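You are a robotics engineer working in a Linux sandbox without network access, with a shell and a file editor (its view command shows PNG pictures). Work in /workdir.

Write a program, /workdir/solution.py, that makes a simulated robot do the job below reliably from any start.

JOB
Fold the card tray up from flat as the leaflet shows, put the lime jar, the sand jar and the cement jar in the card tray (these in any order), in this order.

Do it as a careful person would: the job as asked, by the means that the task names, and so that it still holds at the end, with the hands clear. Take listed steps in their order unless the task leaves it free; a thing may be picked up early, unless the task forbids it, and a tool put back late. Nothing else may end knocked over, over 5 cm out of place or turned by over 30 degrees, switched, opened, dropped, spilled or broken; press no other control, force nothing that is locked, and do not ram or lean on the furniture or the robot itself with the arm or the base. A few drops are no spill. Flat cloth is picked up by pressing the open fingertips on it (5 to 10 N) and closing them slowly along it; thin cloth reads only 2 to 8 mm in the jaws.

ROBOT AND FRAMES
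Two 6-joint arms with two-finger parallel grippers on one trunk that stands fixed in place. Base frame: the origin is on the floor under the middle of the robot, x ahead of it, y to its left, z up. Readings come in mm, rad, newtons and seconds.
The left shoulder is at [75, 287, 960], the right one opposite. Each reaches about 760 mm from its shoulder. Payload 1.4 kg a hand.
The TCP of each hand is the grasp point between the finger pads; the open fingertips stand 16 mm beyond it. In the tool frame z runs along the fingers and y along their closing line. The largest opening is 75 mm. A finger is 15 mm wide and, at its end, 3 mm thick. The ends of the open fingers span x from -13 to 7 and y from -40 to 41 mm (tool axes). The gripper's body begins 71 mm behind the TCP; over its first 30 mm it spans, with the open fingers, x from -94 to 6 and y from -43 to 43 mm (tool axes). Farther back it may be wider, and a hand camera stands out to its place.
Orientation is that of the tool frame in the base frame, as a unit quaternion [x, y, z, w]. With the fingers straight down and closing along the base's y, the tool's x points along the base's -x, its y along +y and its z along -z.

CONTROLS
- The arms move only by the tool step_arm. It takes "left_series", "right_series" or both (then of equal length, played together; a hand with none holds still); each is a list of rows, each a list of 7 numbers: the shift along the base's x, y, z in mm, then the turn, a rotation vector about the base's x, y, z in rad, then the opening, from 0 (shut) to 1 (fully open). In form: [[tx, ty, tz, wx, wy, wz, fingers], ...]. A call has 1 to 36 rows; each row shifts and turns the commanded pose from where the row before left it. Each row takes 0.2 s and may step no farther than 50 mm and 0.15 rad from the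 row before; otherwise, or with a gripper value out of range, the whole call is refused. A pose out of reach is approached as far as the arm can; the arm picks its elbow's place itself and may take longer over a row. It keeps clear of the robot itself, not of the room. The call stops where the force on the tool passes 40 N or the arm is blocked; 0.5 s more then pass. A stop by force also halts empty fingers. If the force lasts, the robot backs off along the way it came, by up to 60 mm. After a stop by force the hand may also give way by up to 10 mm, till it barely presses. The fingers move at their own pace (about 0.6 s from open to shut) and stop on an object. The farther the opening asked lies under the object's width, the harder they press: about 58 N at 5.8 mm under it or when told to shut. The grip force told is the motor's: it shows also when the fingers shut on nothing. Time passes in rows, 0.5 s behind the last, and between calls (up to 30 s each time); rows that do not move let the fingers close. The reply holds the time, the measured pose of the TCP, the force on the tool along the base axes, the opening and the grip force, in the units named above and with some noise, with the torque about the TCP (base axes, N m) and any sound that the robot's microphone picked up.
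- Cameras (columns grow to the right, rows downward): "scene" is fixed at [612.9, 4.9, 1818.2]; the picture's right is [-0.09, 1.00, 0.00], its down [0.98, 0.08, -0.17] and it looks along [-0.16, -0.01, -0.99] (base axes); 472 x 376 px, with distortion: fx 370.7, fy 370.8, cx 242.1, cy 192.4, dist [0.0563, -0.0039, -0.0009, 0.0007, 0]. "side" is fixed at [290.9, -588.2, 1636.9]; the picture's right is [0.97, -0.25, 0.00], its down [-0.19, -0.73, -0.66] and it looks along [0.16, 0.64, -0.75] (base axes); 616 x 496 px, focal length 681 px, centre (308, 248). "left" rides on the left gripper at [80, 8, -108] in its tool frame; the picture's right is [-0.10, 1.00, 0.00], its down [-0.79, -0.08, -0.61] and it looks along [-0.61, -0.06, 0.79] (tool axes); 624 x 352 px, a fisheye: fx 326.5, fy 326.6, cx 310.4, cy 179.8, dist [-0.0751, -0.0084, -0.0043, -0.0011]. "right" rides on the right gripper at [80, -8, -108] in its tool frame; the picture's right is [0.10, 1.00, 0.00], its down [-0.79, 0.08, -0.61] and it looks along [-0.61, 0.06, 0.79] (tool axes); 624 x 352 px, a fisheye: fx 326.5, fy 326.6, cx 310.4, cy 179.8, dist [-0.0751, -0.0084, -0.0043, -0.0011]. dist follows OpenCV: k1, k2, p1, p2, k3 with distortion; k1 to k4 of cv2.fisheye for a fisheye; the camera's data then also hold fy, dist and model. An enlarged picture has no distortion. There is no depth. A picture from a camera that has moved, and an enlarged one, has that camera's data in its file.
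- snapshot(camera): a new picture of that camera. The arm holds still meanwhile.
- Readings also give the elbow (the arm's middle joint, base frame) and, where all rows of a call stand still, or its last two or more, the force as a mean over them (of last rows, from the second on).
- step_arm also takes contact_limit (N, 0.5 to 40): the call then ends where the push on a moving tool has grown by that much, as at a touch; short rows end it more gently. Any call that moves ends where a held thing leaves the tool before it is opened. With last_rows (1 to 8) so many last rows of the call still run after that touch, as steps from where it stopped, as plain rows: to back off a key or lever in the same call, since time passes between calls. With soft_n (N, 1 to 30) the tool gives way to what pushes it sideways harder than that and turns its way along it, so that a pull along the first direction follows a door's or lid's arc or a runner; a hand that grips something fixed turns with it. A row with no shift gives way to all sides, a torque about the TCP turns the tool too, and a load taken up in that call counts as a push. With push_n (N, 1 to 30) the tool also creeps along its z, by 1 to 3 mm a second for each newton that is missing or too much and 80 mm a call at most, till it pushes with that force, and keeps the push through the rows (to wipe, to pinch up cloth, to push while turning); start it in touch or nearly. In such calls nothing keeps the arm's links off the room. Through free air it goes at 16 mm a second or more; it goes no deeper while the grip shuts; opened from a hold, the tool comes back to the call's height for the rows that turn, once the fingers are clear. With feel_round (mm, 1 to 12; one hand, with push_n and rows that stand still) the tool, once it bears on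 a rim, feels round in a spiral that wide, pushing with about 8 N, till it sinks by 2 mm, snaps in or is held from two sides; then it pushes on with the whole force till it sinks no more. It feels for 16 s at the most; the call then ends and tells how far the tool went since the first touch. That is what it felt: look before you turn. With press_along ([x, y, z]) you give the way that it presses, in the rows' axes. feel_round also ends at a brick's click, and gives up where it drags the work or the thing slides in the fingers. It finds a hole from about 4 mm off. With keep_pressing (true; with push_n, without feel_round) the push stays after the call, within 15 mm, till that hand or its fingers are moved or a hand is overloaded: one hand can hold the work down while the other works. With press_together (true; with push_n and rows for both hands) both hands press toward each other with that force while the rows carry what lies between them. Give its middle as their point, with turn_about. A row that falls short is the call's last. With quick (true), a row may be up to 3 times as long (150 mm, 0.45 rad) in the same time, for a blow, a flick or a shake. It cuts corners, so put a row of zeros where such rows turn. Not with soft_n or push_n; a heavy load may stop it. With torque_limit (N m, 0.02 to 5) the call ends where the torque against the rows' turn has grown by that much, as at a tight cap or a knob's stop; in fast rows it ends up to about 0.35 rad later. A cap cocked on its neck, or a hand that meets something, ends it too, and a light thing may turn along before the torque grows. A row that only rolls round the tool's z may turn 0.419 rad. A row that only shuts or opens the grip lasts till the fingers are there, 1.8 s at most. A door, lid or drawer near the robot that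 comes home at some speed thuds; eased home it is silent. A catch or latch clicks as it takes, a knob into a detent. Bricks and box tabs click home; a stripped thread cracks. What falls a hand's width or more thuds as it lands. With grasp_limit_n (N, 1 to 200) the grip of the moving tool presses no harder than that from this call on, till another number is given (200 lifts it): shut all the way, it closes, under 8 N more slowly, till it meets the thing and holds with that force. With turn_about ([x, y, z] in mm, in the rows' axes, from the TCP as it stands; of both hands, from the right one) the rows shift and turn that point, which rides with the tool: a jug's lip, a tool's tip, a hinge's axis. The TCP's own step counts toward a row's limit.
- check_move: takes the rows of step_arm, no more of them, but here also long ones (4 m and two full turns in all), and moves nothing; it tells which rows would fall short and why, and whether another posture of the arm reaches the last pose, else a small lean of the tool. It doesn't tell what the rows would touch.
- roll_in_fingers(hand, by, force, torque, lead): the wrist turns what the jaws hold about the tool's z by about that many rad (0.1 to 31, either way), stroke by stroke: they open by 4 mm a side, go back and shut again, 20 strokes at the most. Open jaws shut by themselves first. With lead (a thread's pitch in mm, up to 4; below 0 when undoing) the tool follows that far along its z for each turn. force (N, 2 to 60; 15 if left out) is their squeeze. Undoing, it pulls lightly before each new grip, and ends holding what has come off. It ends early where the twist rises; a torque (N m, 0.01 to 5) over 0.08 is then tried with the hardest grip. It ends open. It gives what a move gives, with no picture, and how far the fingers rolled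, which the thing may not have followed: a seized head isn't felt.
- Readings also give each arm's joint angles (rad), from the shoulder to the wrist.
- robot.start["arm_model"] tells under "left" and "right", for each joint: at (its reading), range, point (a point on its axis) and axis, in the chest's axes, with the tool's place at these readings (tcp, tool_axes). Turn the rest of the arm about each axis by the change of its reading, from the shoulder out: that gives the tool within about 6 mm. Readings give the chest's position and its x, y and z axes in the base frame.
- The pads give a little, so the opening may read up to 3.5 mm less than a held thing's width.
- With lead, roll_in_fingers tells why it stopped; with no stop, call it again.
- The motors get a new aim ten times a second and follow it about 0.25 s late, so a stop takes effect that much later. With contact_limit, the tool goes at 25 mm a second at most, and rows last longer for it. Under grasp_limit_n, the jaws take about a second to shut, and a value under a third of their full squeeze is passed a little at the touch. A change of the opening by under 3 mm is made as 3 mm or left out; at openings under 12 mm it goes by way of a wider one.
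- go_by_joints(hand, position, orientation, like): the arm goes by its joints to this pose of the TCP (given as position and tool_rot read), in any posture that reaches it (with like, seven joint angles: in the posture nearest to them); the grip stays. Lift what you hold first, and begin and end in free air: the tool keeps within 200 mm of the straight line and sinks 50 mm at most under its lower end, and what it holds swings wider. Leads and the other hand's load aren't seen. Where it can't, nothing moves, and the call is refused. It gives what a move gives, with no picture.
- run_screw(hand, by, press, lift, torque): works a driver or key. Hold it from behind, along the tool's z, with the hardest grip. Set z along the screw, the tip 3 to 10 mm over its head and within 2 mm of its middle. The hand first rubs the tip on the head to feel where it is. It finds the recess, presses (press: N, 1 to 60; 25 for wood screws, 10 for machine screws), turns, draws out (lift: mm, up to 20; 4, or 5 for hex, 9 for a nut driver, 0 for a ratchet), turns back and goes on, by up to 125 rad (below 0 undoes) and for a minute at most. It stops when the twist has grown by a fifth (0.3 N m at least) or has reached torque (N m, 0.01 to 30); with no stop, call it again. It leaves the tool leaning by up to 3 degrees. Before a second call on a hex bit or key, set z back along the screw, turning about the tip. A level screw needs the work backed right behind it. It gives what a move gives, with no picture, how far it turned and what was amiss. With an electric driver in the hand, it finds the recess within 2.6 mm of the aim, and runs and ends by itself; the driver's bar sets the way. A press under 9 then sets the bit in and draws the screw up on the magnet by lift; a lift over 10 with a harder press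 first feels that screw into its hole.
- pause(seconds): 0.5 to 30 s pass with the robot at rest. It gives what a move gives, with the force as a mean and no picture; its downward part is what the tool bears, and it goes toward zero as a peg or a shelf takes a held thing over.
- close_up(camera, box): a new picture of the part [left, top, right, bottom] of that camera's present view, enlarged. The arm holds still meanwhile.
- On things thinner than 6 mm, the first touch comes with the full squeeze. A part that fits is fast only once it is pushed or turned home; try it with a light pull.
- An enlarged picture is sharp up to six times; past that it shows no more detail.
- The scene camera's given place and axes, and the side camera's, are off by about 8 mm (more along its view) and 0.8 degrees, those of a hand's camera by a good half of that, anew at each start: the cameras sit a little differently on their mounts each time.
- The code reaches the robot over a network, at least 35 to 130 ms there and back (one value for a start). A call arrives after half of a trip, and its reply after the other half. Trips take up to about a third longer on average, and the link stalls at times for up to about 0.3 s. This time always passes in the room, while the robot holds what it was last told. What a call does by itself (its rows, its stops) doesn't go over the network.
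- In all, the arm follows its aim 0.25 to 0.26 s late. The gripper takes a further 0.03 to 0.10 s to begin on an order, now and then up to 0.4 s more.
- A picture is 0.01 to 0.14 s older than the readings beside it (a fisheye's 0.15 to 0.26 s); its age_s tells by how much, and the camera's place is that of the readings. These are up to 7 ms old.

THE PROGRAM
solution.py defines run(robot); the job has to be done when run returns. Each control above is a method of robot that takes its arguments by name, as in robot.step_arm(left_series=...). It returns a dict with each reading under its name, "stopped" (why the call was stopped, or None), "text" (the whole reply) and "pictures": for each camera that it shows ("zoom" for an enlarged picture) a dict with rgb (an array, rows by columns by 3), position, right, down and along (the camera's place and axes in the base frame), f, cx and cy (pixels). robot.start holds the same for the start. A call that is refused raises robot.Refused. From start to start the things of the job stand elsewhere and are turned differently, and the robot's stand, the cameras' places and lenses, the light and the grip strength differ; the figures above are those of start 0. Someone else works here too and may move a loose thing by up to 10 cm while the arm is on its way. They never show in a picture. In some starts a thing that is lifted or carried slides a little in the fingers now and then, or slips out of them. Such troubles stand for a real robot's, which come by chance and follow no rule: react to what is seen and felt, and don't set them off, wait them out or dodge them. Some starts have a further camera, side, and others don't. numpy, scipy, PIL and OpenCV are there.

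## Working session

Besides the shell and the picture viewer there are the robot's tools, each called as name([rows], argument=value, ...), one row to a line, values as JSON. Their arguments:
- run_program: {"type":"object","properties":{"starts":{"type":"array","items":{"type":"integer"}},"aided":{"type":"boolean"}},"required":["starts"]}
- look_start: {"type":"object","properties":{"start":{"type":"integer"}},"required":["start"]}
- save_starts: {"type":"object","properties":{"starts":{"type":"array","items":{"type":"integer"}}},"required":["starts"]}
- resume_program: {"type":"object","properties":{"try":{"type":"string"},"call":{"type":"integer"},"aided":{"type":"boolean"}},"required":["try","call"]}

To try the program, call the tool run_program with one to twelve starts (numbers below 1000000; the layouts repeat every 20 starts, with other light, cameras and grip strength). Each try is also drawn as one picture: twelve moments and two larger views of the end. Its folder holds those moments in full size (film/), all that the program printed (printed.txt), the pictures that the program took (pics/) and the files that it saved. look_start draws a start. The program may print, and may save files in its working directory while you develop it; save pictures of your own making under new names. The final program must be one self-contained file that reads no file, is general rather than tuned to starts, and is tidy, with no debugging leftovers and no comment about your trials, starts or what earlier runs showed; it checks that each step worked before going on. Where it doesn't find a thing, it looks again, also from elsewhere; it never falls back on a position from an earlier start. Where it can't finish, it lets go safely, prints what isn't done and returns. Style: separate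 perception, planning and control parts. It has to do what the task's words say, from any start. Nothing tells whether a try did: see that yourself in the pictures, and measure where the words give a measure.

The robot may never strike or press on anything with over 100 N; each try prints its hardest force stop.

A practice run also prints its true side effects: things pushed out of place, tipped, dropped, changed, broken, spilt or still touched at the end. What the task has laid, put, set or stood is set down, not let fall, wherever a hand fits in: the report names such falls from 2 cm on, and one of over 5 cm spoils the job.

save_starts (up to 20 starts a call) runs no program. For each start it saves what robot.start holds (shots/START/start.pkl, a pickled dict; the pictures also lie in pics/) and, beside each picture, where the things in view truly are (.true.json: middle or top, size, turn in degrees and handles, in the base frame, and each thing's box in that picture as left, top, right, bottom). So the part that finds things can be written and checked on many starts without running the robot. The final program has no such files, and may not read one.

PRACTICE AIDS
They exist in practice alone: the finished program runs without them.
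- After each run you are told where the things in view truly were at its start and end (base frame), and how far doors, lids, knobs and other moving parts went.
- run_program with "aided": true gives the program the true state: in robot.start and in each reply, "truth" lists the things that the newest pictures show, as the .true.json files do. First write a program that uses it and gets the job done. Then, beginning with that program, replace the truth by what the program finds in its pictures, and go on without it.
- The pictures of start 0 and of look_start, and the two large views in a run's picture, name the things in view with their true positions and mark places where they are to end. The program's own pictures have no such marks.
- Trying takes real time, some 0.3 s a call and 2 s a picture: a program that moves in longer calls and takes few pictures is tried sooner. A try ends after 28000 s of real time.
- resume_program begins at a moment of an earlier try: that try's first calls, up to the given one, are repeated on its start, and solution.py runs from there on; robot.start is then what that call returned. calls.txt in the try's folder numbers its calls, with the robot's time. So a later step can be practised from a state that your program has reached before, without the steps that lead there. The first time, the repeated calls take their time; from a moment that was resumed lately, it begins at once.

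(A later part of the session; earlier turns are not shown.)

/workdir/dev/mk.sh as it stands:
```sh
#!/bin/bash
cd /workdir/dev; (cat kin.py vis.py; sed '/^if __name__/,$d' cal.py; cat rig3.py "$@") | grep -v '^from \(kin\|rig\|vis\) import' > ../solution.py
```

run_program(starts=[8], aided=true)

```text
start 8: the program ran to its end; ended at 77 s after 58 calls; force stops 0; side effects: none; picture: runs/058_start8/film.png
truly, at the start (base frame, mm): card tray middle [365.0, 180.0, 741.0], turned -90.0 degrees; lime jar middle [323.0, -140.0, 777.0], turned -90.0 degrees; card tray inside top [369.0, 180.0, 743.0], turned -90.0 degrees; sand jar middle [405.0, -140.0, 777.0], turned -90.0 degrees; cement jar middle [487.0, -140.0, 777.0], turned -90.0 degrees; jar tray middle [405.0, -140.0, 745.0], turned -90.0 degrees; card tray front wall middle [269.0, 180.0, 741.0], turned to 0.0 degrees (shut 90.0, open 0.0); card tray right inner wall middle [365.0, -22.0, 741.0], turned to 0.0 degrees (shut 90.0, open 0.0); card tray right front ear middle [271.0, 45.0, 741.0], turned to 0.0 degrees (shut 90.0, open 0.0); card tray right wall top middle [365.0, 10.0, 741.0], turned to 0.0 degrees (shut 90.0, open 0.0); card tray right outer wall middle [365.0, 42.0, 741.0], turned to 0.0 degrees (shut 90.0, open 0.0); card tray back wall middle [461.0, 180.0, 741.0], turned to 0.0 degrees (shut 90.0, open 0.0); card tray left front ear middle [271.0, 315.0, 741.0], turned to 0.0 degrees (shut 90.0, open 0.0); card tray left outer wall middle [365.0, 318.0, 741.0], turned to 0.0 degrees (shut 90.0, open 0.0); card tray right back ear middle [459.0, 45.0, 741.0], turned to 0.0 degrees (shut 90.0, open 0.0); card tray left wall top middle [365.0, 350.0, 741.0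], turned to 0.0 degrees (shut 90.0, open 0.0)
truly, at the end (base frame, mm): card tray middle [365.0, 180.0, 741.0], turned -90.0 degrees; lime jar middle [323.0, -140.0, 777.0], turned -90.0 degrees; card tray inside top [369.0, 180.0, 743.0], turned -90.0 degrees; sand jar middle [405.0, -140.0, 777.0], turned -90.0 degrees; cement jar middle [487.0, -140.0, 777.0], turned -90.0 degrees; card tray left inner wall middle [365.0, 382.0, 741.0], turned to 0.0 degrees (shut 90.0, open 0.0); card tray left wall top middle [365.0, 350.0, 741.0], turned to 0.0 degrees (shut 90.0, open 0.0); card tray left front ear middle [271.0, 315.0, 741.0], turned to 0.0 degrees (shut 90.0, open 0.0); card tray left outer wall middle [365.0, 318.0, 741.0], turned to 0.0 degrees (shut 90.0, open 0.0); card tray left back ear middle [459.0, 315.0, 741.0], turned to 0.0 degrees (shut 90.0, open 0.0); card tray front wall middle [269.0, 180.0, 741.0], turned to 0.0 degrees (shut 90.0, open 0.0); jar tray middle [405.0, -140.0, 745.0], turned -90.0 degrees; card tray back wall middle [461.0, 180.0, 741.0], turned to 0.0 degrees (shut 90.0, open 0.0)
truly, parts that move: card tray front wall turns from 90 (shut) to 0 (open) degrees: 0 at the start, 0 to 0 on the way, 0 at the end; card tray right inner wall turns from 90 (shut) to 0 (open) degrees: 0 at the start, 0 to 0 on the way, 0 at the end; card tray right front ear turns from 90 (shut) to 0 (open) degrees: 0 at the start, 0 to 0 on the way, 0 at the end; card tray right wall top turns from 90 (shut) to 0 (open) degrees: 0 at the start, 0 to 0 on the way, 0 at the end; card tray right outer wall turns from 90 (shut) to 0 (open) degrees: 0 at the start, 0 to 0 on the way, 0 at the end; card tray back wall turns from 90 (shut) to 0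 (open) degrees: 0 at the start, 0 to 0 on the way, 0 at the end; card tray left front ear turns from 90 (shut) to 0 (open) degrees: 0 at the start, 0 to 0 on the way, 0 at the end; card tray left outer wall turns from 90 (shut) to 0 (open) degrees: 0 at the start, 0 to 0 on the way, 0 at the end
```

```bash
cd /workdir; d=$(ls -d runs/* | tail -1); cat $d/out.txt $d/printed.txt | cut -c1-250
```

```text
== 0 find the blank t 0.0
 . 1 find_blank l [272,471,984] d[2,1,-1] F[1,2,1] w75.0/0
 . 2 find_blank r [269,-421,984] d[-1,-1,-1] F[2,-1,2] w75.0/0
gauge [-0.7 -4.8 -1. ]
== 4 calibrate the left arm t 5.0
L 30 [363,175,0]  | err [-1.5  0.1 -0. ] 
cal 12 [0.4 0.6 0.5 0.7 0.5 0.8 0.5 0.3 0.5 0.4 0.9 0.8] tips 2 zero [ 0.3 -0.5  0.8  2.1  1.4  2.4] mount [ 7.2 -5.7 -9.  -0.2 -0.8  0.1] sh [16.2 -2.5  1.6 -0.2 -0.6 -0.1]
gauge [-18.4  -2.2  -1. ]
== 30 calibrate the right arm t 42.0
L 52 [347,178,0]  | err [ 0.4 -0.2  0. ] 
cal 10 [0.4 0.5 0.4 0.5 0.3 0.4 0.5 0.4 0.4 0.4] tips 2 zero [-0.4  0.4 -1.1 -0.3 -1.7 -1.7] mount [-5.4  0.6  1.9 -0.5 -0.2  0.3] sh [-18.6  -4.1   0.6  -0.2  -0.9  -0.1]
== 52 survey the table t 71.6
 . 53 survey l [-77,295,246] d[-1,2,1] F[1,1,1] w75.0/0 | tray [0,0,0,0] 
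 . 54 survey r [-80,-599,244] d[0,-2,-1] F[2,-1,2] w75.0/0 | tray [0,0,0,0] 
L 55 [347,178,0]  | err [ 0.5 -0.2  0. ] 
J 56 sand None 
## 56 survey the table: not all the jars are seen
FAILED survey the table
```

```bash
cd /workdir; wc -l src/*; cat src/mk.sh; cat src/a_base.py
```

```text
  230 src/a_base.py
  188 src/b_see.py
  110 src/c_see2.py
  271 src/d_plan.py
  138 src/e_ctl.py
  403 src/f_job.py
    6 src/mk.sh
   94 src/z_hooks.py
 1440 total
#!/bin/bash
# mk.sh final | mk.sh CHEAT STOP_AT TRIES
cd /workdir/src
if [ "$1" = final ]; then cat [a-f]_*.py > ../solution.py
else (cat [a-f]_*.py; echo "CHEAT=${1:-0}; STOP_AT=${2:-99}; TRIES=dict(tries=${3:-4})"; cat z_hooks.py) > ../solution.py; fi
python3 -m py_compile ../solution.py; python3 -m pyflakes ../solution.py 2>/dev/null | head
"""Fold a roll-end card tray up from its flat blank and stand three jars in it.

Lengths are in mm, forces in N, moments in N m and angles in degrees (joint angles in rad).
The tray's frame lies on the table under the middle of its floor: u runs across the tray, away
from the robot, and v along it, to the robot's left. su = +1 names the back wall and -1 the front
wall; sv = +1 names the left end and -1 the right end.
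"""
from dataclasses import dataclass, field, replace
from itertools import product

import cv2
import numpy as np
from scipy.optimize import least_squares
from scipy.spatial.transform import Rotation


class Trouble(Exception):
    """A step did not go as planned."""


# ======================================================================================
# Geometry
# ======================================================================================

TABLE = 740.0
U, V, Z = np.eye(3)
DOWN = np.diag([-1.0, 1.0, -1.0])
norm = np.linalg.norm


def sind(angle):
    return np.sin(np.radians(angle))


def cosd(angle):
    return np.cos(np.radians(angle))


def rotation(vector):
    return cv2.Rodrigues(np.array(vector, float))[0]


def rotation_vector(matrix):
    return Rotation.from_matrix(matrix).as_rotvec()


def turn(axis, angle):
    return rotation(axis * np.radians(angle))


def squared_up(matrix):
    left, _, right = np.linalg.svd(np.array(matrix, float))
    return left @ right


class Frame:
    """A rigid placement; calling it takes points from its own axes to the outer ones."""

    def __init__(self, pos=(0, 0, 0), rot=np.eye(3)):
        self.pos, self.rot = np.array(pos, float), rot

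    def __call__(self, points):
        return np.asarray(points, float) @ self.rot.T + self.pos

    def __matmul__(self, other):
        return Frame(self(other.pos), self.rot @ other.rot)

    def inverse(self):
        return Frame(-self.pos @ self.rot, self.rot.T)

    def nudged(self, change):
        """Shifted by change[:3] and turned about its origin by change[3:] degrees."""
        return Frame(self.pos + change[:3], rotation(np.radians(change[3:])) @ self.rot)

    @staticmethod
    def hinged(point, rot):
        return Frame(point - rot @ point, rot)

    @staticmethod
    def on_table(x, y, yaw=0.0):
        return Frame((x, y, TABLE), turn(Z, yaw))


# ======================================================================================
# Models of the tray and of the arms
# ======================================================================================

CARD = 3.0
WALL_HINGE, WALL_HEIGHT = 66.5, 58.0
EAR_HINGE = 105.0
FLAP_END = 231.6
JAR_RADIUS, JAR_HEIGHT, LID_HEIGHT, DISH_FLOOR = 22.5, 66.0, 12.0, 4.0


def cut_panels():
    """Name -> (parent, hinge point, hinge axis, corners on the flat blank), parents first."""
    def strip(near, near_half, far, far_half):
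        return np.array([(near_half, near), (far_half, far), (-far_half, far), (-near_half, near)])

    panels = {'floor': (None, None, None, strip(-108.5, WALL_HINGE, 108.5, WALL_HINGE))}
    for su in (1, -1):
        panels['wall', su] = ('floor', (su * WALL_HINGE, 0), -su * V,
                              strip(WALL_HINGE, 105.9, 124.4, 105.9)[:, ::-1] * (su, 1))
    ear = np.array([(70, EAR_HINGE), (122.4, EAR_HINGE), (120, 143), (107, 167.4), (70, 167.4)])
    for sv in (1, -1):
        for su in (1, -1):
            panels['ear', su, sv] = (('wall', su), (0, sv * EAR_HINGE), sv * U, ear * (su, sv))
        parent = 'floor'
        for part, shape in (('outer', (108.5, 68, 166.5, 68)), ('top', (166.5, 64, 173, 64)),
                            ('inner', (173, 63.8, 229, 60.8))):
            panels[part, sv] = (parent, (0, sv * shape[0]), sv * U, strip(*shape) * (1, sv))
            parent = (part, sv)
    return panels


def rim_points(panels, spacing=5.0):
    """Points round every panel, with their directions along the rim and their panels' numbers."""
    points, tangents, owners = [], [], []
    for number, (_, _, _, corners) in enumerate(panels.values()):
        for a, b in zip(corners, np.roll(corners, -1, 0)):
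            count = max(1, round(norm(b - a) / spacing))
            points += [(*(a + (b - a) * (k + 0.5) / count), CARD / 2) for k in range(count)]
            tangents += [(*(b - a) / norm(b - a), 0)] * count
            owners += [number] * count
    return np.array(points), np.array(tangents), np.array(owners)


PANELS = cut_panels()
RIM, RIM_TANGENT, RIM_OWNER = rim_points(PANELS)


@dataclass(frozen=True)
class Tray:
    """Where the tray lies, and how far each of its creases is folded."""
    x: float
    y: float
    yaw: float = 0.0
    folds: dict = field(default_factory=dict)

    @property
    def frame(self):
        return Frame.on_table(self.x, self.y, self.yaw)

    def fold(self, *name):
        return self.folds.get(name, 0.0)

    def folded(self, changes):
        return replace(self, folds={**self.folds, **changes})

    def panel_frames(self):
        frames = {'floor': self.frame}
        for name, (parent, point, axis, _) in PANELS.items():
            if parent:
                crease = Frame.hinged(np.array([*point, CARD / 2]), turn(axis, self.fold(*name)))
                frames[name] = frames[parent] @ crease
        return list(frames.values())

    def place(self, points, owners):
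        """Points of the flat blank, carried to where their panels now are."""
        frames = self.panel_frames()
        rot, pos = np.array([f.rot for f in frames]), np.array([f.pos for f in frames])
        return np.einsum('nij,...nj->...ni', rot[owners], points) + pos[owners]


class ArmModel:
    """An arm's kinematics, with its joints' give and the errors that calibration finds."""
    JOINTS = [0, 1, 3, 4, 5, 6]
    LINK_MASS = np.array([0, 1.4, 0.98, 0.47, 0.4, 0.75])
    STIFFNESS = np.array([80, 80, 80, 10, 10, 10.0])
    FLEX = np.radians([0.13, 0.06, 0.14, 0.35, 0.42, 0.3])
    STICKING = np.radians([0.15, 0.38, 0.33, 0.22, 0.26, 0.23])
    # Errors, six each: joint zeros, camera mount, sag per N m, shoulder mount, backlash.
    USUAL_ERRORS = np.array([[0] * 6, [0] * 6, [0, 0, 0.3, 0.5, 0.3, 0.1], [0] * 6, [0] * 6])
    ERROR_SPREAD = np.array([[2] * 6, [5, 5, 5, 0.4, 0.4, 0.4], [0.01, 0.05, 0.1, 0.2, 0.3, 0.1],
                             [15, 15, 10, 1, 1, 1], [0.15] * 6])

    def __init__(self, start, hand):
        model = start['arm_model'][hand]
        chest = Frame(start['chest position'], np.array(start['chest axes'], float).T)
        self.zero = np.array(model['at'])[self.JOINTS]
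        self.low, self.high = np.array(model['range'], float)[self.JOINTS].T
        self.low[2] = max(self.low[2], np.radians(22))  # short of the stretched elbow
        self.points = chest(np.array(model['point'])[self.JOINTS])
        axes = np.array(model['axis'])[self.JOINTS] @ chest.rot.T
        self.axes = axes / norm(axes, axis=1, keepdims=True)
        self.tool = chest @ Frame(model['tcp'], squared_up(np.transpose(model['tool_axes'])))
        tool = Frame(start[hand + '_position'],
                     Rotation.from_quat(start[hand + '_tool_rot']).as_matrix())
        self.mount = tool.inverse() @ camera_frame(start['pictures'][hand])
        self.errors = self.USUAL_ERRORS.copy()

    def chain(self, q):
        """The tool's frame as the robot reads it, and each joint's place and axis."""
        link, points, axes = Frame(), [], []
        for point, axis, angle in zip(self.points, self.axes, q - self.zero):
            points.append(link(point))
            axes.append(link.rot @ axis)
            link = link @ Frame.hinged(point, rotation(axis * angle))
        return link @ self.tool, np.array(points), np.array(axes)

    def weight_torques(self, q):
        tool, points, axes = self.chain(q)
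        centres = np.r_[points[1:2], (points[1:5] + points[2:6]) / 2, [tool((-40, 0, -100))]]
        levers = [self.LINK_MASS[i:] @ (centres[i:] - points[i]) for i in range(6)]
        return -9.81e-3 * np.cross(axes, levers)[:, 2]

    def true_tool(self, q, errors=None, torques=None, heading=0):
        zeros, _, sag, shoulder, backlash = self.errors if errors is None else errors
        torques = self.weight_torques(q) if torques is None else torques
        tool = self.chain(q + np.radians(zeros + sag * torques + backlash * heading))[0]
        origin = Frame(self.points[0])
        return origin.nudged(shoulder) @ origin.inverse() @ tool

    def true_mount(self, errors=None):
        return self.mount.nudged((self.errors if errors is None else errors)[1])

    def solve(self, target, q):
        """Joint angles near q that truly bring the tool to target, and by how much they miss."""
        for _ in range(40):
            now = self.true_tool(q)
            miss = np.r_[target.pos - now.pos, 200 * rotation_vector(target.rot @ now.rot.T)]
            if norm(miss) < 0.03:
                break
            tool, points, axes = self.chain(q)
            jacobian = np.r_[np.cross(axes, tool.pos - points).T, 200 * axes.T]
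            step = np.linalg.solve(jacobian.T @ jacobian + 25 * np.eye(6), jacobian.T @ miss)
            q = np.clip(q + step * min(1, 0.4 / np.abs(step).max()), self.low, self.high)
        return q, norm(miss)
```

```bash
cd /workdir; cat src/b_see.py src/c_see2.py
```

```text
# ======================================================================================
# Perception
# ======================================================================================

def camera_frame(picture):
    axes = np.transpose([picture['right'], picture['down'], picture['along']])
    return Frame(picture['position'], squared_up(axes))


class View:
    """A picture, its lens, and the frame from which it was truly taken."""
    DARK = 0.55

    def __init__(self, picture, frame=None):
        self.frame = frame or camera_frame(picture)
        self.model, self.dist = picture.get('model'), picture.get('dist')
        self.focal = np.array([picture['f'], picture.get('fy', picture['f'])])
        self.centre = np.array([picture['cx'], picture['cy']])
        self.rgb = np.asarray(picture['rgb'], np.float32)
        smooth = cv2.GaussianBlur(self.rgb, (0, 0), 0.8)
        self.grey = smooth.mean(-1)
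        self.warmth = (smooth[..., 0] - smooth[..., 2]) / (smooth.sum(-1) + 30)
        # Card is +1, the table -1, and the robot's dark parts, which may hide either, are 0.
        lit = self.grey > self.DARK * np.percentile(self.grey, 85)
        levels = np.clip(self.warmth[lit] * 500 + 50, 0, 200).astype(np.uint8)
        divide = (cv2.threshold(levels, 0, 255, cv2.THRESH_OTSU)[0] - 50) / 500
        cardness = np.clip((self.warmth - divide) / 0.04, -1, 1)
        self.cardness = np.where(lit | (cardness > 0), cardness, 0).astype(np.float32)

    def through_lens(self, local):
        x, y, depth = np.moveaxis(local, -1, 0)
        if self.model == 'fisheye':
            radius = np.hypot(x, y) + 1e-9
            angle = np.arctan2(radius, depth)
            bend = np.polyval([*self.dist[::-1], 1], np.minimum(angle, 1.25) ** 2)
            x, y = x * angle * bend / radius, y * angle * bend / radius
        else:
            x, y = x / depth, y / depth
            if self.model == 'radial':
                k1, k2, p1, p2, k3 = self.dist
                r2 = x * x + y * y
                bend = np.polyval([k3, k2, k1, 1], r2)
                x, y = (x * bend + 2 * p1 * x * y + p2 * (r2 + 2 * x * x),
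                        y * bend + p1 * (r2 + 2 * y * y) + 2 * p2 * x * y)
        return np.stack([x, y], -1) * self.focal + self.centre

    def pixels(self, points, frame=None):
        return self.through_lens((frame or self.frame).inverse()(points))

    @staticmethod
    def read(image, pixels, outside=np.nan):
        flat = pixels.reshape(-1, pixels.shape[-2], 2).astype(np.float32)
        values = cv2.remap(image, flat, None, cv2.INTER_LINEAR, borderValue=(outside,) * 3)
        return values.reshape(pixels.shape[:-1] + image.shape[2:])


def rim_faces():
    return RIM + np.array([-CARD / 2 * Z, CARD / 2 * Z])[:, None]


def silhouette(view, tray):
    """The mask of what the tray covers in this view."""
    mask = np.zeros(view.grey.shape, np.uint8)
    for face in view.pixels(tray.place(rim_faces(), RIM_OWNER)):
        for number in range(len(PANELS)):
            corners = np.round(face[RIM_OWNER == number] * 16).astype(np.int32)
            cv2.fillPoly(mask, [corners], 1, shift=4)
    return cv2.morphologyEx(mask, cv2.MORPH_CLOSE, np.ones((7, 7), np.uint8))


def contour(view, tray):
    """The rim points that stand out against the background: points on the blank, their panels,
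    their pixels and the outward normals in the picture."""
    faces = rim_faces()
    pixels = view.pixels(tray.place(faces, RIM_OWNER))
    along = view.pixels(tray.place(faces[0] + RIM_TANGENT, RIM_OWNER)) - pixels[0]
    normals = along[:, ::-1] * (1, -1) / (norm(along, axis=1, keepdims=True) + 1e-9)
    mask = silhouette(view, tray).astype(np.float32)
    found = []
    for outward in (normals, -normals):
        face = (((pixels[1] - pixels[0]) * outward).sum(1) > 0).astype(int)
        index = np.arange(len(RIM))
        spots = pixels[face, index]
        beyond = view.read(mask, spots + np.array([2.0, 6.0])[:, None, None] * outward, 0)
        free = np.flatnonzero(beyond.max(0) < 0.5)
        found.append((faces[face, index][free], RIM_OWNER[free], spots[free], outward[free]))
    return [np.concatenate(part) for part in zip(*found)]


def search_place(view, tray, span, swing):
    """The tray's best place within span mm and swing degrees, on a coarse and then a fine grid."""
    for step, yaw_step in ((16.0, 6.0), (4.0, 1.5)):
        points, owners, _, normals = contour(view, tray)
        points, normals = tray.place(points, owners)[::2], normals[::2]
        slopes = [((view.pixels(points + axis) - view.pixels(points)) * normals).sum(1)
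                  for axis in (U, V)]
        outward = np.transpose([*slopes, np.zeros(len(points))])
        outward *= step / (norm(outward, axis=1, keepdims=True) + 1e-9)
        inside, outside = tray.frame.inverse()([points - outward, points + outward])
        shifts = np.arange(-round(span / step), round(span / step) + 1) * step
        grid = np.array(list(product(shifts, shifts, [0])))
        choices = []
        for change in np.arange(-round(swing / yaw_step), round(swing / yaw_step) + 1) * yaw_step:
            frame = replace(tray, yaw=tray.yaw + change).frame
            card, ground = (view.read(view.cardness, view.pixels(frame(side) + grid[:, None]), 0)
                            for side in (inside, outside))
            scores = (card - ground).sum(1) - 0.01 * (norm(grid, axis=1) + abs(change))
            choices.append((scores.max(), *grid[scores.argmax(), :2], change))
        _, dx, dy, change = max(choices)
        tray = replace(tray, x=tray.x + dx, y=tray.y + dy, yaw=tray.yaw + change)
        span, swing = step, yaw_step
    return tray


def search_fold(view, tray, name, angles):
    """The tray with this crease at whichever of the angles covers the card in the picture best."""
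    expected = tray.fold(*name)

    def score(angle):
        covered = view.cardness[silhouette(view, tray.folded({name: angle})) > 0].sum()
        return covered - 1.5 * abs(angle - expected)

    return tray.folded({name: float(max(angles, key=score))})


@dataclass
class Edges:
    """Rim points of the blank, each with the edge in the picture that it belongs to."""
    points: np.ndarray
    owners: np.ndarray
    pixels: np.ndarray
    normals: np.ndarray
    looked_for: int

    def misfit(self, view, tray, frame=None):
        placed = view.pixels(tray.place(self.points, self.owners), frame)
        return ((placed - self.pixels) * self.normals).sum(1)

    def only(self, keep):
        return Edges(self.points[keep], self.owners[keep], self.pixels[keep], self.normals[keep],
                     self.looked_for)


def match_edges(view, tray, reach):
    """Looks across the tray's contour, up to reach pixels, for the step from card to table."""
    points, owners, spots, normals = contour(view, tray)
    offsets = np.arange(-reach - 2, reach + 2.1, 0.5)
    lines = spots[:, None] + offsets[None, :, None] * normals[:, None]
    warmth, grey = view.read(view.warmth, lines), view.read(view.grey, lines)
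    drops = np.nan_to_num(warmth[:, :-8] - warmth[:, 8:])
    drops[~(grey[:, 8:] > 0.75 * grey[:, :-8])] = 0
    rows = np.arange(len(points))[:, None]
    window = np.clip(drops.argmax(1)[:, None] + np.arange(-1, 10), 0, len(offsets) - 1)
    weights = np.maximum(0, -np.diff(np.nan_to_num(warmth[rows, window]))) ** 2 + 1e-12
    offset = (weights * (offsets[window[:, :-1]] + 0.25)).sum(1) / weights.sum(1)
    in_sight = np.abs(view.read(view.cardness, lines[:, [0, -1]], 0)).min(1) > 0.3
    edges = Edges(points, owners, spots + offset[:, None] * normals, normals, int(in_sight.sum()))
    return edges.only(drops.max(1) > 0.045)


def fit_edges(view, tray, place_spread, camera_spread, fold_spread=None, reaches=(10, 5, 3, 3)):
    """Adjusts the tray's place, the camera's frame and the named creases to the edges in the
    picture, each within about its spread. Gives the tray and the edges that agree with it."""
    names = list(fold_spread or {})
    spread = np.r_[place_spread, camera_spread, [fold_spread[name] for name in names]]
    first_tray, first_frame = tray, view.frame

    def adjusted(scaled):
        change = scaled * spread
        folds = {name: first_tray.fold(*name) + step for name, step in zip(names, change[9:])}
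        x, y, yaw = change[:3] + (first_tray.x, first_tray.y, first_tray.yaw)
        return Tray(x, y, yaw, {**first_tray.folds, **folds}), first_frame.nudged(change[3:9])

    scaled = np.zeros(len(spread))
    for reach in reaches:
        edges = match_edges(view, tray, reach)
        scale = max(0.6, reach / 5)

        def residuals(values):
            misfit = edges.misfit(view, *adjusted(values))
            softened = np.sign(misfit) * scale * np.sqrt(np.log1p((misfit / scale) ** 2))
            return np.r_[softened, values]

        scaled = least_squares(residuals, scaled, method='lm', xtol=1e-3, ftol=1e-3).x
        tray, view.frame = adjusted(scaled)
    return tray, edges.only(np.abs(edges.misfit(view, tray)) < 1.5)


def find_tray(view, tray, span, creases):
    """The tray within span mm of where it was last, or None. creases names those that may have
    changed, each with the angles to try."""
    camera_spread = (0, 0, 1.5, 0.2, 0.2, 0)
    tray = search_place(view, tray, span, swing=span / 8)
    for name, angles in creases.items():
        tray = search_fold(view, tray, name, angles)
    fold_spread = {name: 4.0 for name in {**tray.folds, **creases}}
    tray, edges = fit_edges(view, tray, (10, 10, 3), camera_spread, fold_spread)
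    return tray if len(edges.points) >= max(25, 0.6 * edges.looked_for) else None


def find_fingertips(views, model):
    """The open fingertips in the hand's camera: their places on the tool and their pixels.
    They are the only dark thing there that stays put in all the views."""
    steady = np.median([view.rgb.max(-1) for view in views], 0).astype(np.float32)
    tips, zoom = np.array([[6, -39.3, 15.5], [6, 39.3, 15.5]]), 8
    pixels = []
    for expected in views[0].pixels(tips, model.mount):
        left, top = expected.astype(int) - 40
        patch = cv2.resize(steady[top:top + 90, left:left + 80], None, fx=zoom, fy=zoom,
                           interpolation=cv2.INTER_CUBIC)
        dark = (patch < np.percentile(patch, (8, 65)).mean()).astype(np.uint8)
        _, labels, stats, _ = cv2.connectedComponentsWithStats(dark)
        rows, columns = np.nonzero(labels == 1 + stats[1:, cv2.CC_STAT_AREA].argmax())
        middle = columns[rows < rows.min() + 2.5 * zoom].mean() + 0.5
        pixels.append((left + middle / zoom - 0.5, top + rows.min() / zoom - 0.5))
    plausible = norm(np.array(pixels) - views[0].pixels(tips, model.mount), axis=1) < 25
    return tips[plausible], np.array(pixels)[plausible]


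@dataclass
class Sighting:
    """The flat blank's edges as a hand's camera saw them at these joint angles."""
    view: View
    edges: Edges
    q: np.ndarray
    heading: np.ndarray


def fit_arm(model, tray, sightings, fingertips=None):
    """Sets the model's errors so that it explains the sightings; gives the misfit in pixels."""
    torques = [model.weight_torques(seen.q) for seen in sightings]
    points = [tray.place(seen.edges.points, seen.edges.owners) for seen in sightings]

    def errors_of(scaled):
        return model.USUAL_ERRORS + scaled.reshape(5, 6) * model.ERROR_SPREAD

    def misfits(errors):
        mount = model.true_mount(errors)
        for seen, torque, placed in zip(sightings, torques, points):
            frame = model.true_tool(seen.q, errors, torque, seen.heading) @ mount
            yield ((seen.view.pixels(placed, frame) - seen.edges.pixels) * seen.edges.normals).sum(1)

    def residuals(scaled):
        errors = errors_of(scaled)
        parts = [0.4 * misfit for misfit in misfits(errors)] + [scaled]
        if fingertips is not None:
            placed = sightings[0].view.pixels(fingertips[0], model.true_mount(errors))
            parts.append((placed - fingertips[1]).ravel() / 0.15)
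        return np.concatenate(parts)

    start = ((model.errors - model.USUAL_ERRORS) / model.ERROR_SPREAD).ravel()
    model.errors = errors_of(least_squares(residuals, start, method='lm', ftol=1e-4).x)
    return np.array([np.sqrt(np.mean(misfit ** 2)) for misfit in misfits(model.errors)])


def from_above(view, image, xs, ys, height):
    """The image as a map of the level plane at this height over the table; rows run along x."""
    grid = np.stack(np.meshgrid(xs, ys, [TABLE + height], indexing='ij'), -1)[:, :, 0]
    return view.read(image, view.pixels(grid))


LID_COLOURS = {'lime': ((1, -1, 0), 0.13), 'sand': ((0, 1, -1), 0.145), 'cement': ((0, -1, 1), 0.075)}


def find_jar(view, name, near, span):
    """Where the jar with this lid stands upright within span mm of near, or None."""
    weights, threshold = LID_COLOURS[name]
    colour = (view.rgb @ np.float32(weights)) / (view.rgb.sum(-1) + 10)
    xs, ys = (np.arange(middle - span, middle + span) for middle in near)
    level = DISH_FLOOR + JAR_HEIGHT - LID_HEIGHT / 2
    mask = (from_above(view, colour, xs, ys, level) > threshold).astype(np.uint8)
    mask = cv2.morphologyEx(mask, cv2.MORPH_OPEN, np.ones((3, 3), np.uint8))
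    mask = cv2.morphologyEx(mask, cv2.MORPH_CLOSE, np.ones((17, 17), np.uint8))
    outlines = cv2.findContours(mask, cv2.RETR_EXTERNAL, cv2.CHAIN_APPROX_SIMPLE)[0]
    for outline in sorted(outlines, key=cv2.contourArea, reverse=True):
        hull = cv2.convexHull(outline)
        sides = cv2.minAreaRect(hull)[1]
        if 1.7 * JAR_RADIUS < min(sides) and max(sides) < 2.9 * JAR_RADIUS:
            moments = cv2.moments(hull)
            return np.array([xs[0] + moments['m01'] / moments['m00'],
                             ys[0] + moments['m10'] / moments['m00']])
    return None


def find_clutter(view, tray, jars):
    """The points behind the flat blank, apart from the jars' dish, where the table is not bare."""
    xs, ys = np.arange(tray.x, 640, 2.0), np.arange(-150, 560, 2.0)
    grey = np.log(cv2.GaussianBlur(from_above(view, view.grey, xs, ys, 0), (0, 0), 1.2) + 5)
    slope = np.hypot(*np.gradient(grey))
    rows, columns = np.nonzero(slope > 0.015)
    points = np.c_[xs[rows], ys[columns]]
    on_blank = np.abs(tray.frame.inverse()(np.c_[points, np.zeros(len(points))])[:, :2])
    apart = (on_blank > (WALL_HINGE + WALL_HEIGHT + 14, FLAP_END + 14)).any(1)
    for jar in jars:
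        apart &= norm(points - jar, axis=1) > 95
    return points[apart]
```

```bash
cd /workdir; cat src/d_plan.py src/e_ctl.py
```

```text
# ======================================================================================
# Planning (aims are in the tray's frame unless said otherwise)
# ======================================================================================

NOTHING = np.zeros(3)
FULLY_OPEN = 75.0
HAND_AT = {1: 'left', -1: 'right'}
HAND_CORNERS = np.array([(-94, -65, -71), (-94, 65, -71), (6, -65, -71), (6, 65, -71),
                         (102, 0, -108), (-44, 0, -240)])
TRUNK_FRONT = 165.0


@dataclass(frozen=True)
class Aim:
    """Where the fingertips are to be and what they are to bear down with. finger picks the tip
    on the tool's +y or -y side, or 0 for their middle. grip, if given, is the opening to ask
    for while the jaws are expected to stand at width."""
    tip: np.ndarray
    rot: np.ndarray
    width: float = 0.0
    force: np.ndarray = field(default_factory=NOTHING.copy)
    moment: np.ndarray = field(default_factory=NOTHING.copy)
    finger: int = 0
    grip: float = None

    @property
    def offset(self):
        return np.array([-1, self.finger * self.width / 2, 16])

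    @property
    def tool(self):
        return Frame(self.tip - self.rot @ self.offset, self.rot)

    def but(self, **changes):
        return replace(self, **changes)

    def shifted(self, shift):
        return self.but(tip=self.tip + shift)

    def for_finger(self, finger):
        return self.shifted(self.rot[:, 1] * (finger - self.finger) * self.width / 2).but(finger=finger)

    def placed(self, frame):
        return self.but(tip=frame(self.tip), rot=frame.rot @ self.rot,
                        force=frame.rot @ self.force, moment=frame.rot @ self.moment)

    def way_to(self, goal, step, turn_step):
        """Evenly spaced aims from this one to goal."""
        here = self.for_finger(goal.finger)
        twist = rotation_vector(goal.rot @ here.rot.T)
        count = int(np.ceil(max(1, norm(goal.tip - here.tip) / step, norm(twist) / turn_step,
                                norm(goal.force - here.force) / 2.5,
                                abs(goal.finger * (goal.width - here.width)) / 8) - 1e-6))
        return [goal.but(rot=rotation(twist * share) @ here.rot,
                         **{name: getattr(here, name) * (1 - share) + getattr(goal, name) * share
                            for name in ('tip', 'width', 'force', 'moment')})
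                for share in np.arange(1, count + 1) / count]


def posture_for(model, aims, frame, q):
    """The joint angles at the last of these aims, or None if the arm can't take one of them."""
    for aim in aims:
        tool = aim.placed(frame).tool
        q, miss = model.solve(tool, q)
        room = np.minimum(q - model.low, model.high - q).min()
        if miss > 1 or room < 0.03 or tool(HAND_CORNERS)[:, 0].min() < TRUNK_FRONT:
            return None
    return q


def park_aim(sv):
    """Out of the scene camera's way, in the base frame."""
    return Aim(np.array([270, 470 if sv > 0 else -420, 985.0]), DOWN, FULLY_OPEN)


def across(sv, tilt, lean=0.0):
    """Jaws that close across the tray, for the hand at end sv: tilted out over that end, with
    its camera outside, and leaning toward the robot."""
    return turn(V, -lean) @ turn(U, -sv * tilt) @ turn(Z, -sv * 90) @ DOWN


def calibration_aims(model, sv, tray, q, count=12):
    """Varied postures from which this hand's camera sees the flat blank."""
    choices = []
    for roll, lean, tilt, distance, v in product((-80, -40, 0, 40, 80), (-25, -5, 15), (-5, 15, 35),
                                                 (220, 310), (-20 * sv, 90 * sv)):
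        rot = turn(U, -sv * tilt) @ turn(V, lean) @ turn(Z, roll) @ DOWN
        tip = v * V - rot @ (np.array([-0.42, 0, 0.9]) * distance + model.mount.pos - 16 * Z)
        aim = Aim(tip, rot, FULLY_OPEN)
        extent = np.r_[[tip], aim.tool(HAND_CORNERS)]
        looks_down = (rot @ model.mount.rot)[2, 2] < -0.5
        if looks_down and extent[:, 2].min() > 100 and extent[:, 0].max() < 170:
            posture = posture_for(model, [aim], tray.frame, q)
            if posture is not None:
                choices.append((aim, posture))
    if len(choices) < 6:
        raise Trouble('the blank is out of sight of the hand')
    picked = [min(choices, key=lambda choice: norm(choice[1] - q))]
    for _ in range(min(count, len(choices)) - 1):
        picked.append(max(choices, key=lambda choice: min(norm(choice[1] - p) for _, p in picked)))
    tour = []
    while picked:
        aim, q = picked.pop(int(np.argmin([norm(posture - q) for _, posture in picked])))
        tour.append(aim)
    return tour


@dataclass
class Bench:
    """What bounds the tray's place on the table."""
    nearest_x: float
    clutter: np.ndarray
    jars: dict

    def spot(self, x, y, jar_gap):
        """The free place nearest to (x, y), with the tray's middle jar_gap left of the jars."""
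        x = max(x, self.nearest_x)
        y = max([y] + [jar[1] + jar_gap for jar in self.jars.values() if abs(jar[0] - x) < 160])
        in_line = np.sort(self.clutter[np.abs(self.clutter[:, 1] - y) < FLAP_END, 0])
        if len(in_line) > 30:
            x = min(x, in_line[30] - WALL_HINGE - 22)
        return x, y


def look_aim(sv, u=0.0):
    """A hand over its own end of the tray, with the whole tray before its camera."""
    return Aim(np.array([u, sv * 190, 135.0]), across(sv, 10), FULLY_OPEN)


class Pry:
    """Lifting a long wall off the table: one fingertip pins its crease, the other one closes
    on its edge, and the hand tilts inward about the first."""
    OPEN, LANDING, CREASE, START_TILT, PRESS = 70.0, 59.0, 67.0, -4.0, 19.0

    def __init__(self, su, angle):
        self.su, self.angle = su, angle
        self.span = WALL_HEIGHT * cosd(angle) + CARD / 2 * sind(angle) - 3

    def aim(self, u, tilt=START_TILT, width=OPEN, press=0.0, drag=0.0, height=0.0):
        rot = turn(V, -self.su * tilt) @ across(1, 0)
        return Aim(np.array([self.su * u, 0, CARD + height]), rot, width,
                   np.array([-self.su * drag, 0, -press]), finger=-int(np.sign(rot[0, 1] * self.su)))

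    def hover(self, height):
        return self.aim(self.LANDING, height=height)

    def land(self):
        return [self.hover(4)] + [self.aim(self.LANDING, press=press) for press in (2, self.PRESS)]

    def clamp(self):
        width = self.span - (2.5 if self.angle < 5 else 5)
        return [self.aim(self.LANDING + creep, width=w, press=self.PRESS)
                for w, creep in zip(np.linspace(self.OPEN, width, 6)[1:], (0, 1, 3, 5, 8))]

    def lift(self):
        """A flat wall would slip out of jaws that follow it, so they only squeeze a raised one."""
        top, grip = (30, None) if self.angle < 5 else (38, 0.0)
        return [self.aim(self.CREASE, tilt, self.clamp()[-1].width,
                         np.interp(tilt, (20, 30, 40), (22, 15, 11)),
                         np.interp(tilt, (20, 40), (2, 0))).but(grip=grip)
                for tilt in np.r_[self.START_TILT, 2:top:5, top]]

    def let_go(self):
        return [self.lift()[-1].but(width=self.OPEN, force=-5 * Z, grip=None),
                self.aim(self.CREASE, -3, press=3)]

    def gather(self):
        """From about 30 degrees on, shutting the jaws is enough to stand the wall up."""
        return [self.aim(self.LANDING + 3, width=width, press=self.PRESS)
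                for width in np.arange(self.OPEN - 4, self.span + 5, -4)]


def wall_grip(su, height, tilt=0.0, press=0.0, moment=0.0, v=0.0, rot=across(1, 0)):
    """Shut jaws on a long wall at this height up it, folding it inward by tilt from upright.
    They press down enough that the moment doesn't tip the tray."""
    fold = turn(V, -su * tilt)
    tip = np.array([su * WALL_HINGE, v, CARD / 2]) + fold @ (height * Z)
    return Aim(tip, fold @ rot, 0.0, -(press + moment / (2e-3 * WALL_HINGE)) * Z, -su * moment * V)


def overfold_aims(su, height, top):
    """Card keeps only about two thirds of a fold, so a wall is folded far past upright."""
    return [wall_grip(su, height, tilt, 3, moment)
            for tilt, moment in ((0, 0.3), (top / 2, 0.65), (top - 18, 0.9), (top, 0.9))]


def hold_aim(sv, tilt=0.0, press=14.0):
    """The hand that holds the front wall, at its far part, while end sv is made up."""
    return wall_grip(-1, 7.5, tilt, press, v=-sv * 80, rot=across(-sv, 15))


def ear_aims(su, sv, wall_angle, top=156):
    """Shut fingers sweep an ear round its crease, and back out: (above, sweep, retreat)."""
    def aim(angle, height=32.0, push=1.0):
        radius = np.interp(angle, (50, 90), (48, 42))
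        flank = np.interp(angle, (70, 110), (9.5, -9.5))
        u = WALL_HINGE + 45 * cosd(wall_angle) - radius * sind(angle) + flank
        v = EAR_HINGE + radius * cosd(angle) + 14
        return Aim(np.array([su * u, sv * v, height]), across(sv, 30, 3), 0.0,
                   -push * np.array([su * cosd(angle), sv * sind(angle), 0]))

    return ([aim(-35, 110, 0), aim(-35, 70, 0)],
            [aim(-35, push=0)] + [aim(angle) for angle in np.linspace(-15, top, 12)],
            [aim(top - 25, push=0), aim(top - 50, push=0), aim(top - 75, 37, 0), aim(top - 75, 90, 0)])


def along(sv, finger, v, z, tilt, width, inward=0.0, up=0.0, u=-4.0):
    """Jaws that close along the tray at end sv; finger is 1 for the outer tip, -1 for the inner."""
    rot = turn(U, -sv * tilt) @ turn(V, -18) @ DOWN
    return Aim(np.array([u, sv * v, z]), rot, width, np.array([0, -sv * inward, up]), finger=finger * sv)


def scoop_aims(sv):
    """The outer finger goes under the lifted end flap: (above, under)."""
    def aim(v, z, tilt):
        return along(sv, 1, v, z, tilt, FULLY_OPEN, u=-25)

    return [aim(244, 100, 22), aim(244, 28, 22)], [aim(242, 11, 22), aim(215, 11, 28), aim(215, 14, 28)]


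def raise_aims(sv):
    """It swings the flap up and creases the wall top, on a wide arc: (arc, retreat)."""
    arc = ((208, 37, 27, 75, 1.0, 0.8, -25), (191, 63, 25, 75, 1.2, 0.7, -20),
           (167, 82, 25, 75, 1.4, 0.5, -15), (140, 90, 25, 75, 1.6, 0, -10),
           (115, 90, 25, 75, 1.8, 0, -8), (95, 87, 25, 60, 2.2, -1, -8), (78, 80, 25, 50, 2, -3, -8))
    retreat = ((100, 95, 25, 60), (135, 100, 25, 75), (180, 105, 25, 75), (190, 150, 25, 75))
    return [along(sv, 1, *row) for row in arc], [along(sv, 1, *row, u=-8) for row in retreat]


def upright_aims(sv):
    """Shut fingers push the back wall upright from behind: (above, push, retreat)."""
    def aim(u, z, push=0.0):
        return Aim(np.array([u, sv * 92, z]), across(sv, 35, 8), 0.0, -push * U)

    return ([aim(80, 130), aim(100, 78)], [aim(100, 42), aim(75, 42, 1.2)],
            [aim(92, 42), aim(92, 78), aim(80, 130)])


def roll_aims(sv):
    """The inner finger rolls the flap over the ears and down the inside: (above, roll)."""
    roll = ((150, 90, 25, 56, 1, 0), (125, 92, 25, 56, 1.5, 0), (97, 90, 25, 56, 2.2, -1.2),
            (76, 82, 22, 56, 2.2, -3.5), (71, 62, 12, 52, 1, -5), (72, 44, 4, 44, 0, -4),
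            (76, 28, 0, 37, -1, -3), (85, 18, 0, 28, -1, -2), (95, 15, 0, 17, 0, -1))
    return ([along(sv, -1, 185, 140, 25, 56), along(sv, -1, 180, 92, 25, 56)],
            [along(sv, -1, *row) for row in roll])


def jar_aim(place, floor, roll, tilt, back=0.0, width=0.0):
    """The right hand on a jar's lid, or back mm short of it, in the frame that place is in."""
    rot = turn(Z, roll) @ turn(V, -tilt) @ DOWN
    middle = np.array([*place, floor + JAR_HEIGHT - LID_HEIGHT / 2 - 4])
    return Aim(middle + rot[:, 2] * (12 - back), rot, width)


def jar_grasp(model, q, place, others, tray, slot):
    """The roll and tilt of a grasp that clears the other jars and can reach into the slot."""
    def clears(roll):
        offsets = [turn(Z, -roll)[:2, :2] @ (other - place) for other in others]
        return all(norm(np.maximum(0, (abs(a - 8) - 26, abs(abs(b) - 38) - 7))) > JAR_RADIUS + 4
                   for a, b in offsets)

    table = Frame.on_table(0, 0)
    for tilt, roll in product((15, 0, 28, 38), (45, 90, 0, 68, 22, -25, -50, -80)):
        take = [jar_aim(place, DISH_FLOOR, roll, tilt, back) for back in (70, 0)]
        put = [jar_aim((0, slot), CARD, 90, tilt).shifted(rise * Z) for rise in (85, 0)]
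        if (clears(roll) and posture_for(model, take + [take[1].shifted(85 * Z)], table, q) is not None
                and posture_for(model, put, tray.frame, q) is not None):
            return roll, tilt
    raise Trouble('no grasp reaches this jar')


# ======================================================================================
# Control: the arms and the cameras
# ======================================================================================

BASE = Frame()
NO_GRIP_LIMIT = 200


class Link:
    """Calls to the robot, and the newest of its readings."""

    def __init__(self, robot):
        self.robot, self.readings, self.clicks = robot, dict(robot.start), 0

    def call(self, control, **arguments):
        try:
            reply = getattr(self.robot, control)(**arguments)
        except self.robot.Refused as refusal:
            raise Trouble(f'{control} was refused: {refusal}') from refusal
        self.readings.update(reply)
        heard = [line for line in reply['text'].splitlines() if line.startswith('heard')]
        self.clicks += sum(line.count('click') for line in heard)
        return reply


class Arm:
    """Moves one hand through aims. The joints are soft, so a force is made by commanding the
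    pose that lies as far beyond the aim as the joints give under that force."""

    def __init__(self, link, sv):
        self.link, self.sv, self.name = link, sv, HAND_AT[sv]
        self.model = ArmModel(link.robot.start, self.name)
        self.forget_command()

    @property
    def joints(self):
        return np.array(self.link.readings[self.name + '_joint angles'])[self.model.JOINTS]

    @property
    def width(self):
        return self.link.readings[self.name + '_width']

    @property
    def grip_force(self):
        return self.link.readings[self.name + '_finger_force']

    @property
    def tool(self):
        return self.model.true_tool(self.joints - self.model.FLEX * self.torques)

    @property
    def lag(self):
        return norm(self.tool.pos - self.aim.tool.pos)

    def forget_command(self):
        """Takes the hand to be commanded to where it is, as after a stop."""
        self.q, self.heading, self.torques = self.joints, np.zeros(6), np.zeros(6)
        self.command = self.model.chain(self.q)[0]
        self.aim = Aim(self.tool((-1, 0, 16)), self.tool.rot, self.width)

    def can_reach(self, frame, aims):
        return posture_for(self.model, aims, frame, self.q) is not None

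    def move(self, frame, aims, step=35.0, turn_step=0.13, hold=0, **options):
        model, rows = self.model, []
        aim, command, q, heading = self.aim, self.command, self.q, self.heading
        for goal in aims:
            for aim in aim.way_to(goal.placed(frame), step, turn_step):
                last_q, (q, miss) = q, model.solve(aim.tool, q)
                if miss > 20:
                    raise Trouble(f'the {self.name} arm does not reach that far')
                heading = np.clip(heading + (q - last_q) / np.radians(0.2), -1, 1)
                tool, points, axes = model.chain(q)
                torques = np.cross(axes, tool(aim.offset) - points) @ aim.force / 1000 + axes @ aim.moment
                give = torques / model.STIFFNESS + model.FLEX * torques + model.STICKING * heading
                last, command = command, model.chain(q + give)[0]
                shift, twist = command.pos - last.pos, rotation_vector(command.rot @ last.rot.T)
                parts = int(np.ceil(max(1e-9, norm(shift) / 49, norm(twist) / 0.149)))
                opening = np.clip((aim.width if aim.grip is None else aim.grip) / FULLY_OPEN, 0, 1)
                rows += [[*map(float, (*shift / parts, *twist / parts, opening))]] * parts
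        rows += [[0.0] * 6 + rows[-1][6:]] * hold
        self.aim, self.command, self.q, self.heading, self.torques = aim, command, q, heading, torques
        self.play(rows, **options)

    def play(self, rows, **options):
        for first in range(0, len(rows), 36):
            reply = self.link.call('step_arm', **{self.name + '_series': rows[first:first + 36]}, **options)
            if reply['stopped'] or 'out of reach' in reply['text']:
                self.forget_command()
                raise Trouble(reply['stopped'] or f'the {self.name} arm fell short')

    def hover(self, frame, aims, hold=1, **options):
        """Moves through free air, and lets the next move make up for the sag at its end."""
        self.move(frame, aims, hold=hold, **options)
        self.command = self.model.chain(self.joints + self.model.STICKING * self.heading)[0]

    def set_jaws(self, width, rows=3, **options):
        self.aim = self.aim.for_finger(0).but(width=width, grip=None)
        self.play([[0.0] * 6 + [width / FULLY_OPEN]] * rows, **options)

    def withdraw(self):
        """Opens and goes straight up from wherever it is, whatever it was pressing with."""
        opening = min(1.0, max(self.width + 20, 40) / FULLY_OPEN)
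        for rise in [0.0] + [10.0] * 8:
            if rise and self.tool((0, 0, 16))[2] > TABLE + 100:
                break
            try:
                self.play([[0, 0, rise, 0, 0, 0, opening]] * 4, grasp_limit_n=NO_GRIP_LIMIT)
            except Trouble:
                continue
        self.forget_command()

    def park(self):
        self.hover(BASE, [self.aim.shifted(max(0, TABLE + 130 - self.aim.tip[2]) * Z), park_aim(self.sv)],
                   step=45)


class Cameras:
    def __init__(self, link):
        self.link, self.correction = link, Frame()
        self.scene = View(link.robot.start['pictures']['scene'])

    def in_hand(self, arm):
        picture = self.link.call('snapshot', camera=arm.name)['pictures'][arm.name]
        return View(picture, arm.tool @ arm.model.true_mount())

    def overhead(self, x=None, y=None, span=None):
        """The scene camera's whole view, or a close-up of span mm round (x, y)."""
        if span is None:
            picture = self.link.call('snapshot', camera='scene')['pictures']['scene']
        else:
            ring = [(x + span * cosd(a), y + span * sind(a), TABLE + 30) for a in range(0, 360, 30)]
            pixels = np.clip(self.scene.pixels(ring), 0, self.scene.grey.shape[::-1])
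            box = [int(edge) for edge in (*pixels.min(0), *pixels.max(0))]
            picture = self.link.call('close_up', camera='scene', box=box)['pictures']['zoom']
        return View(picture, self.correction @ camera_frame(picture))
```

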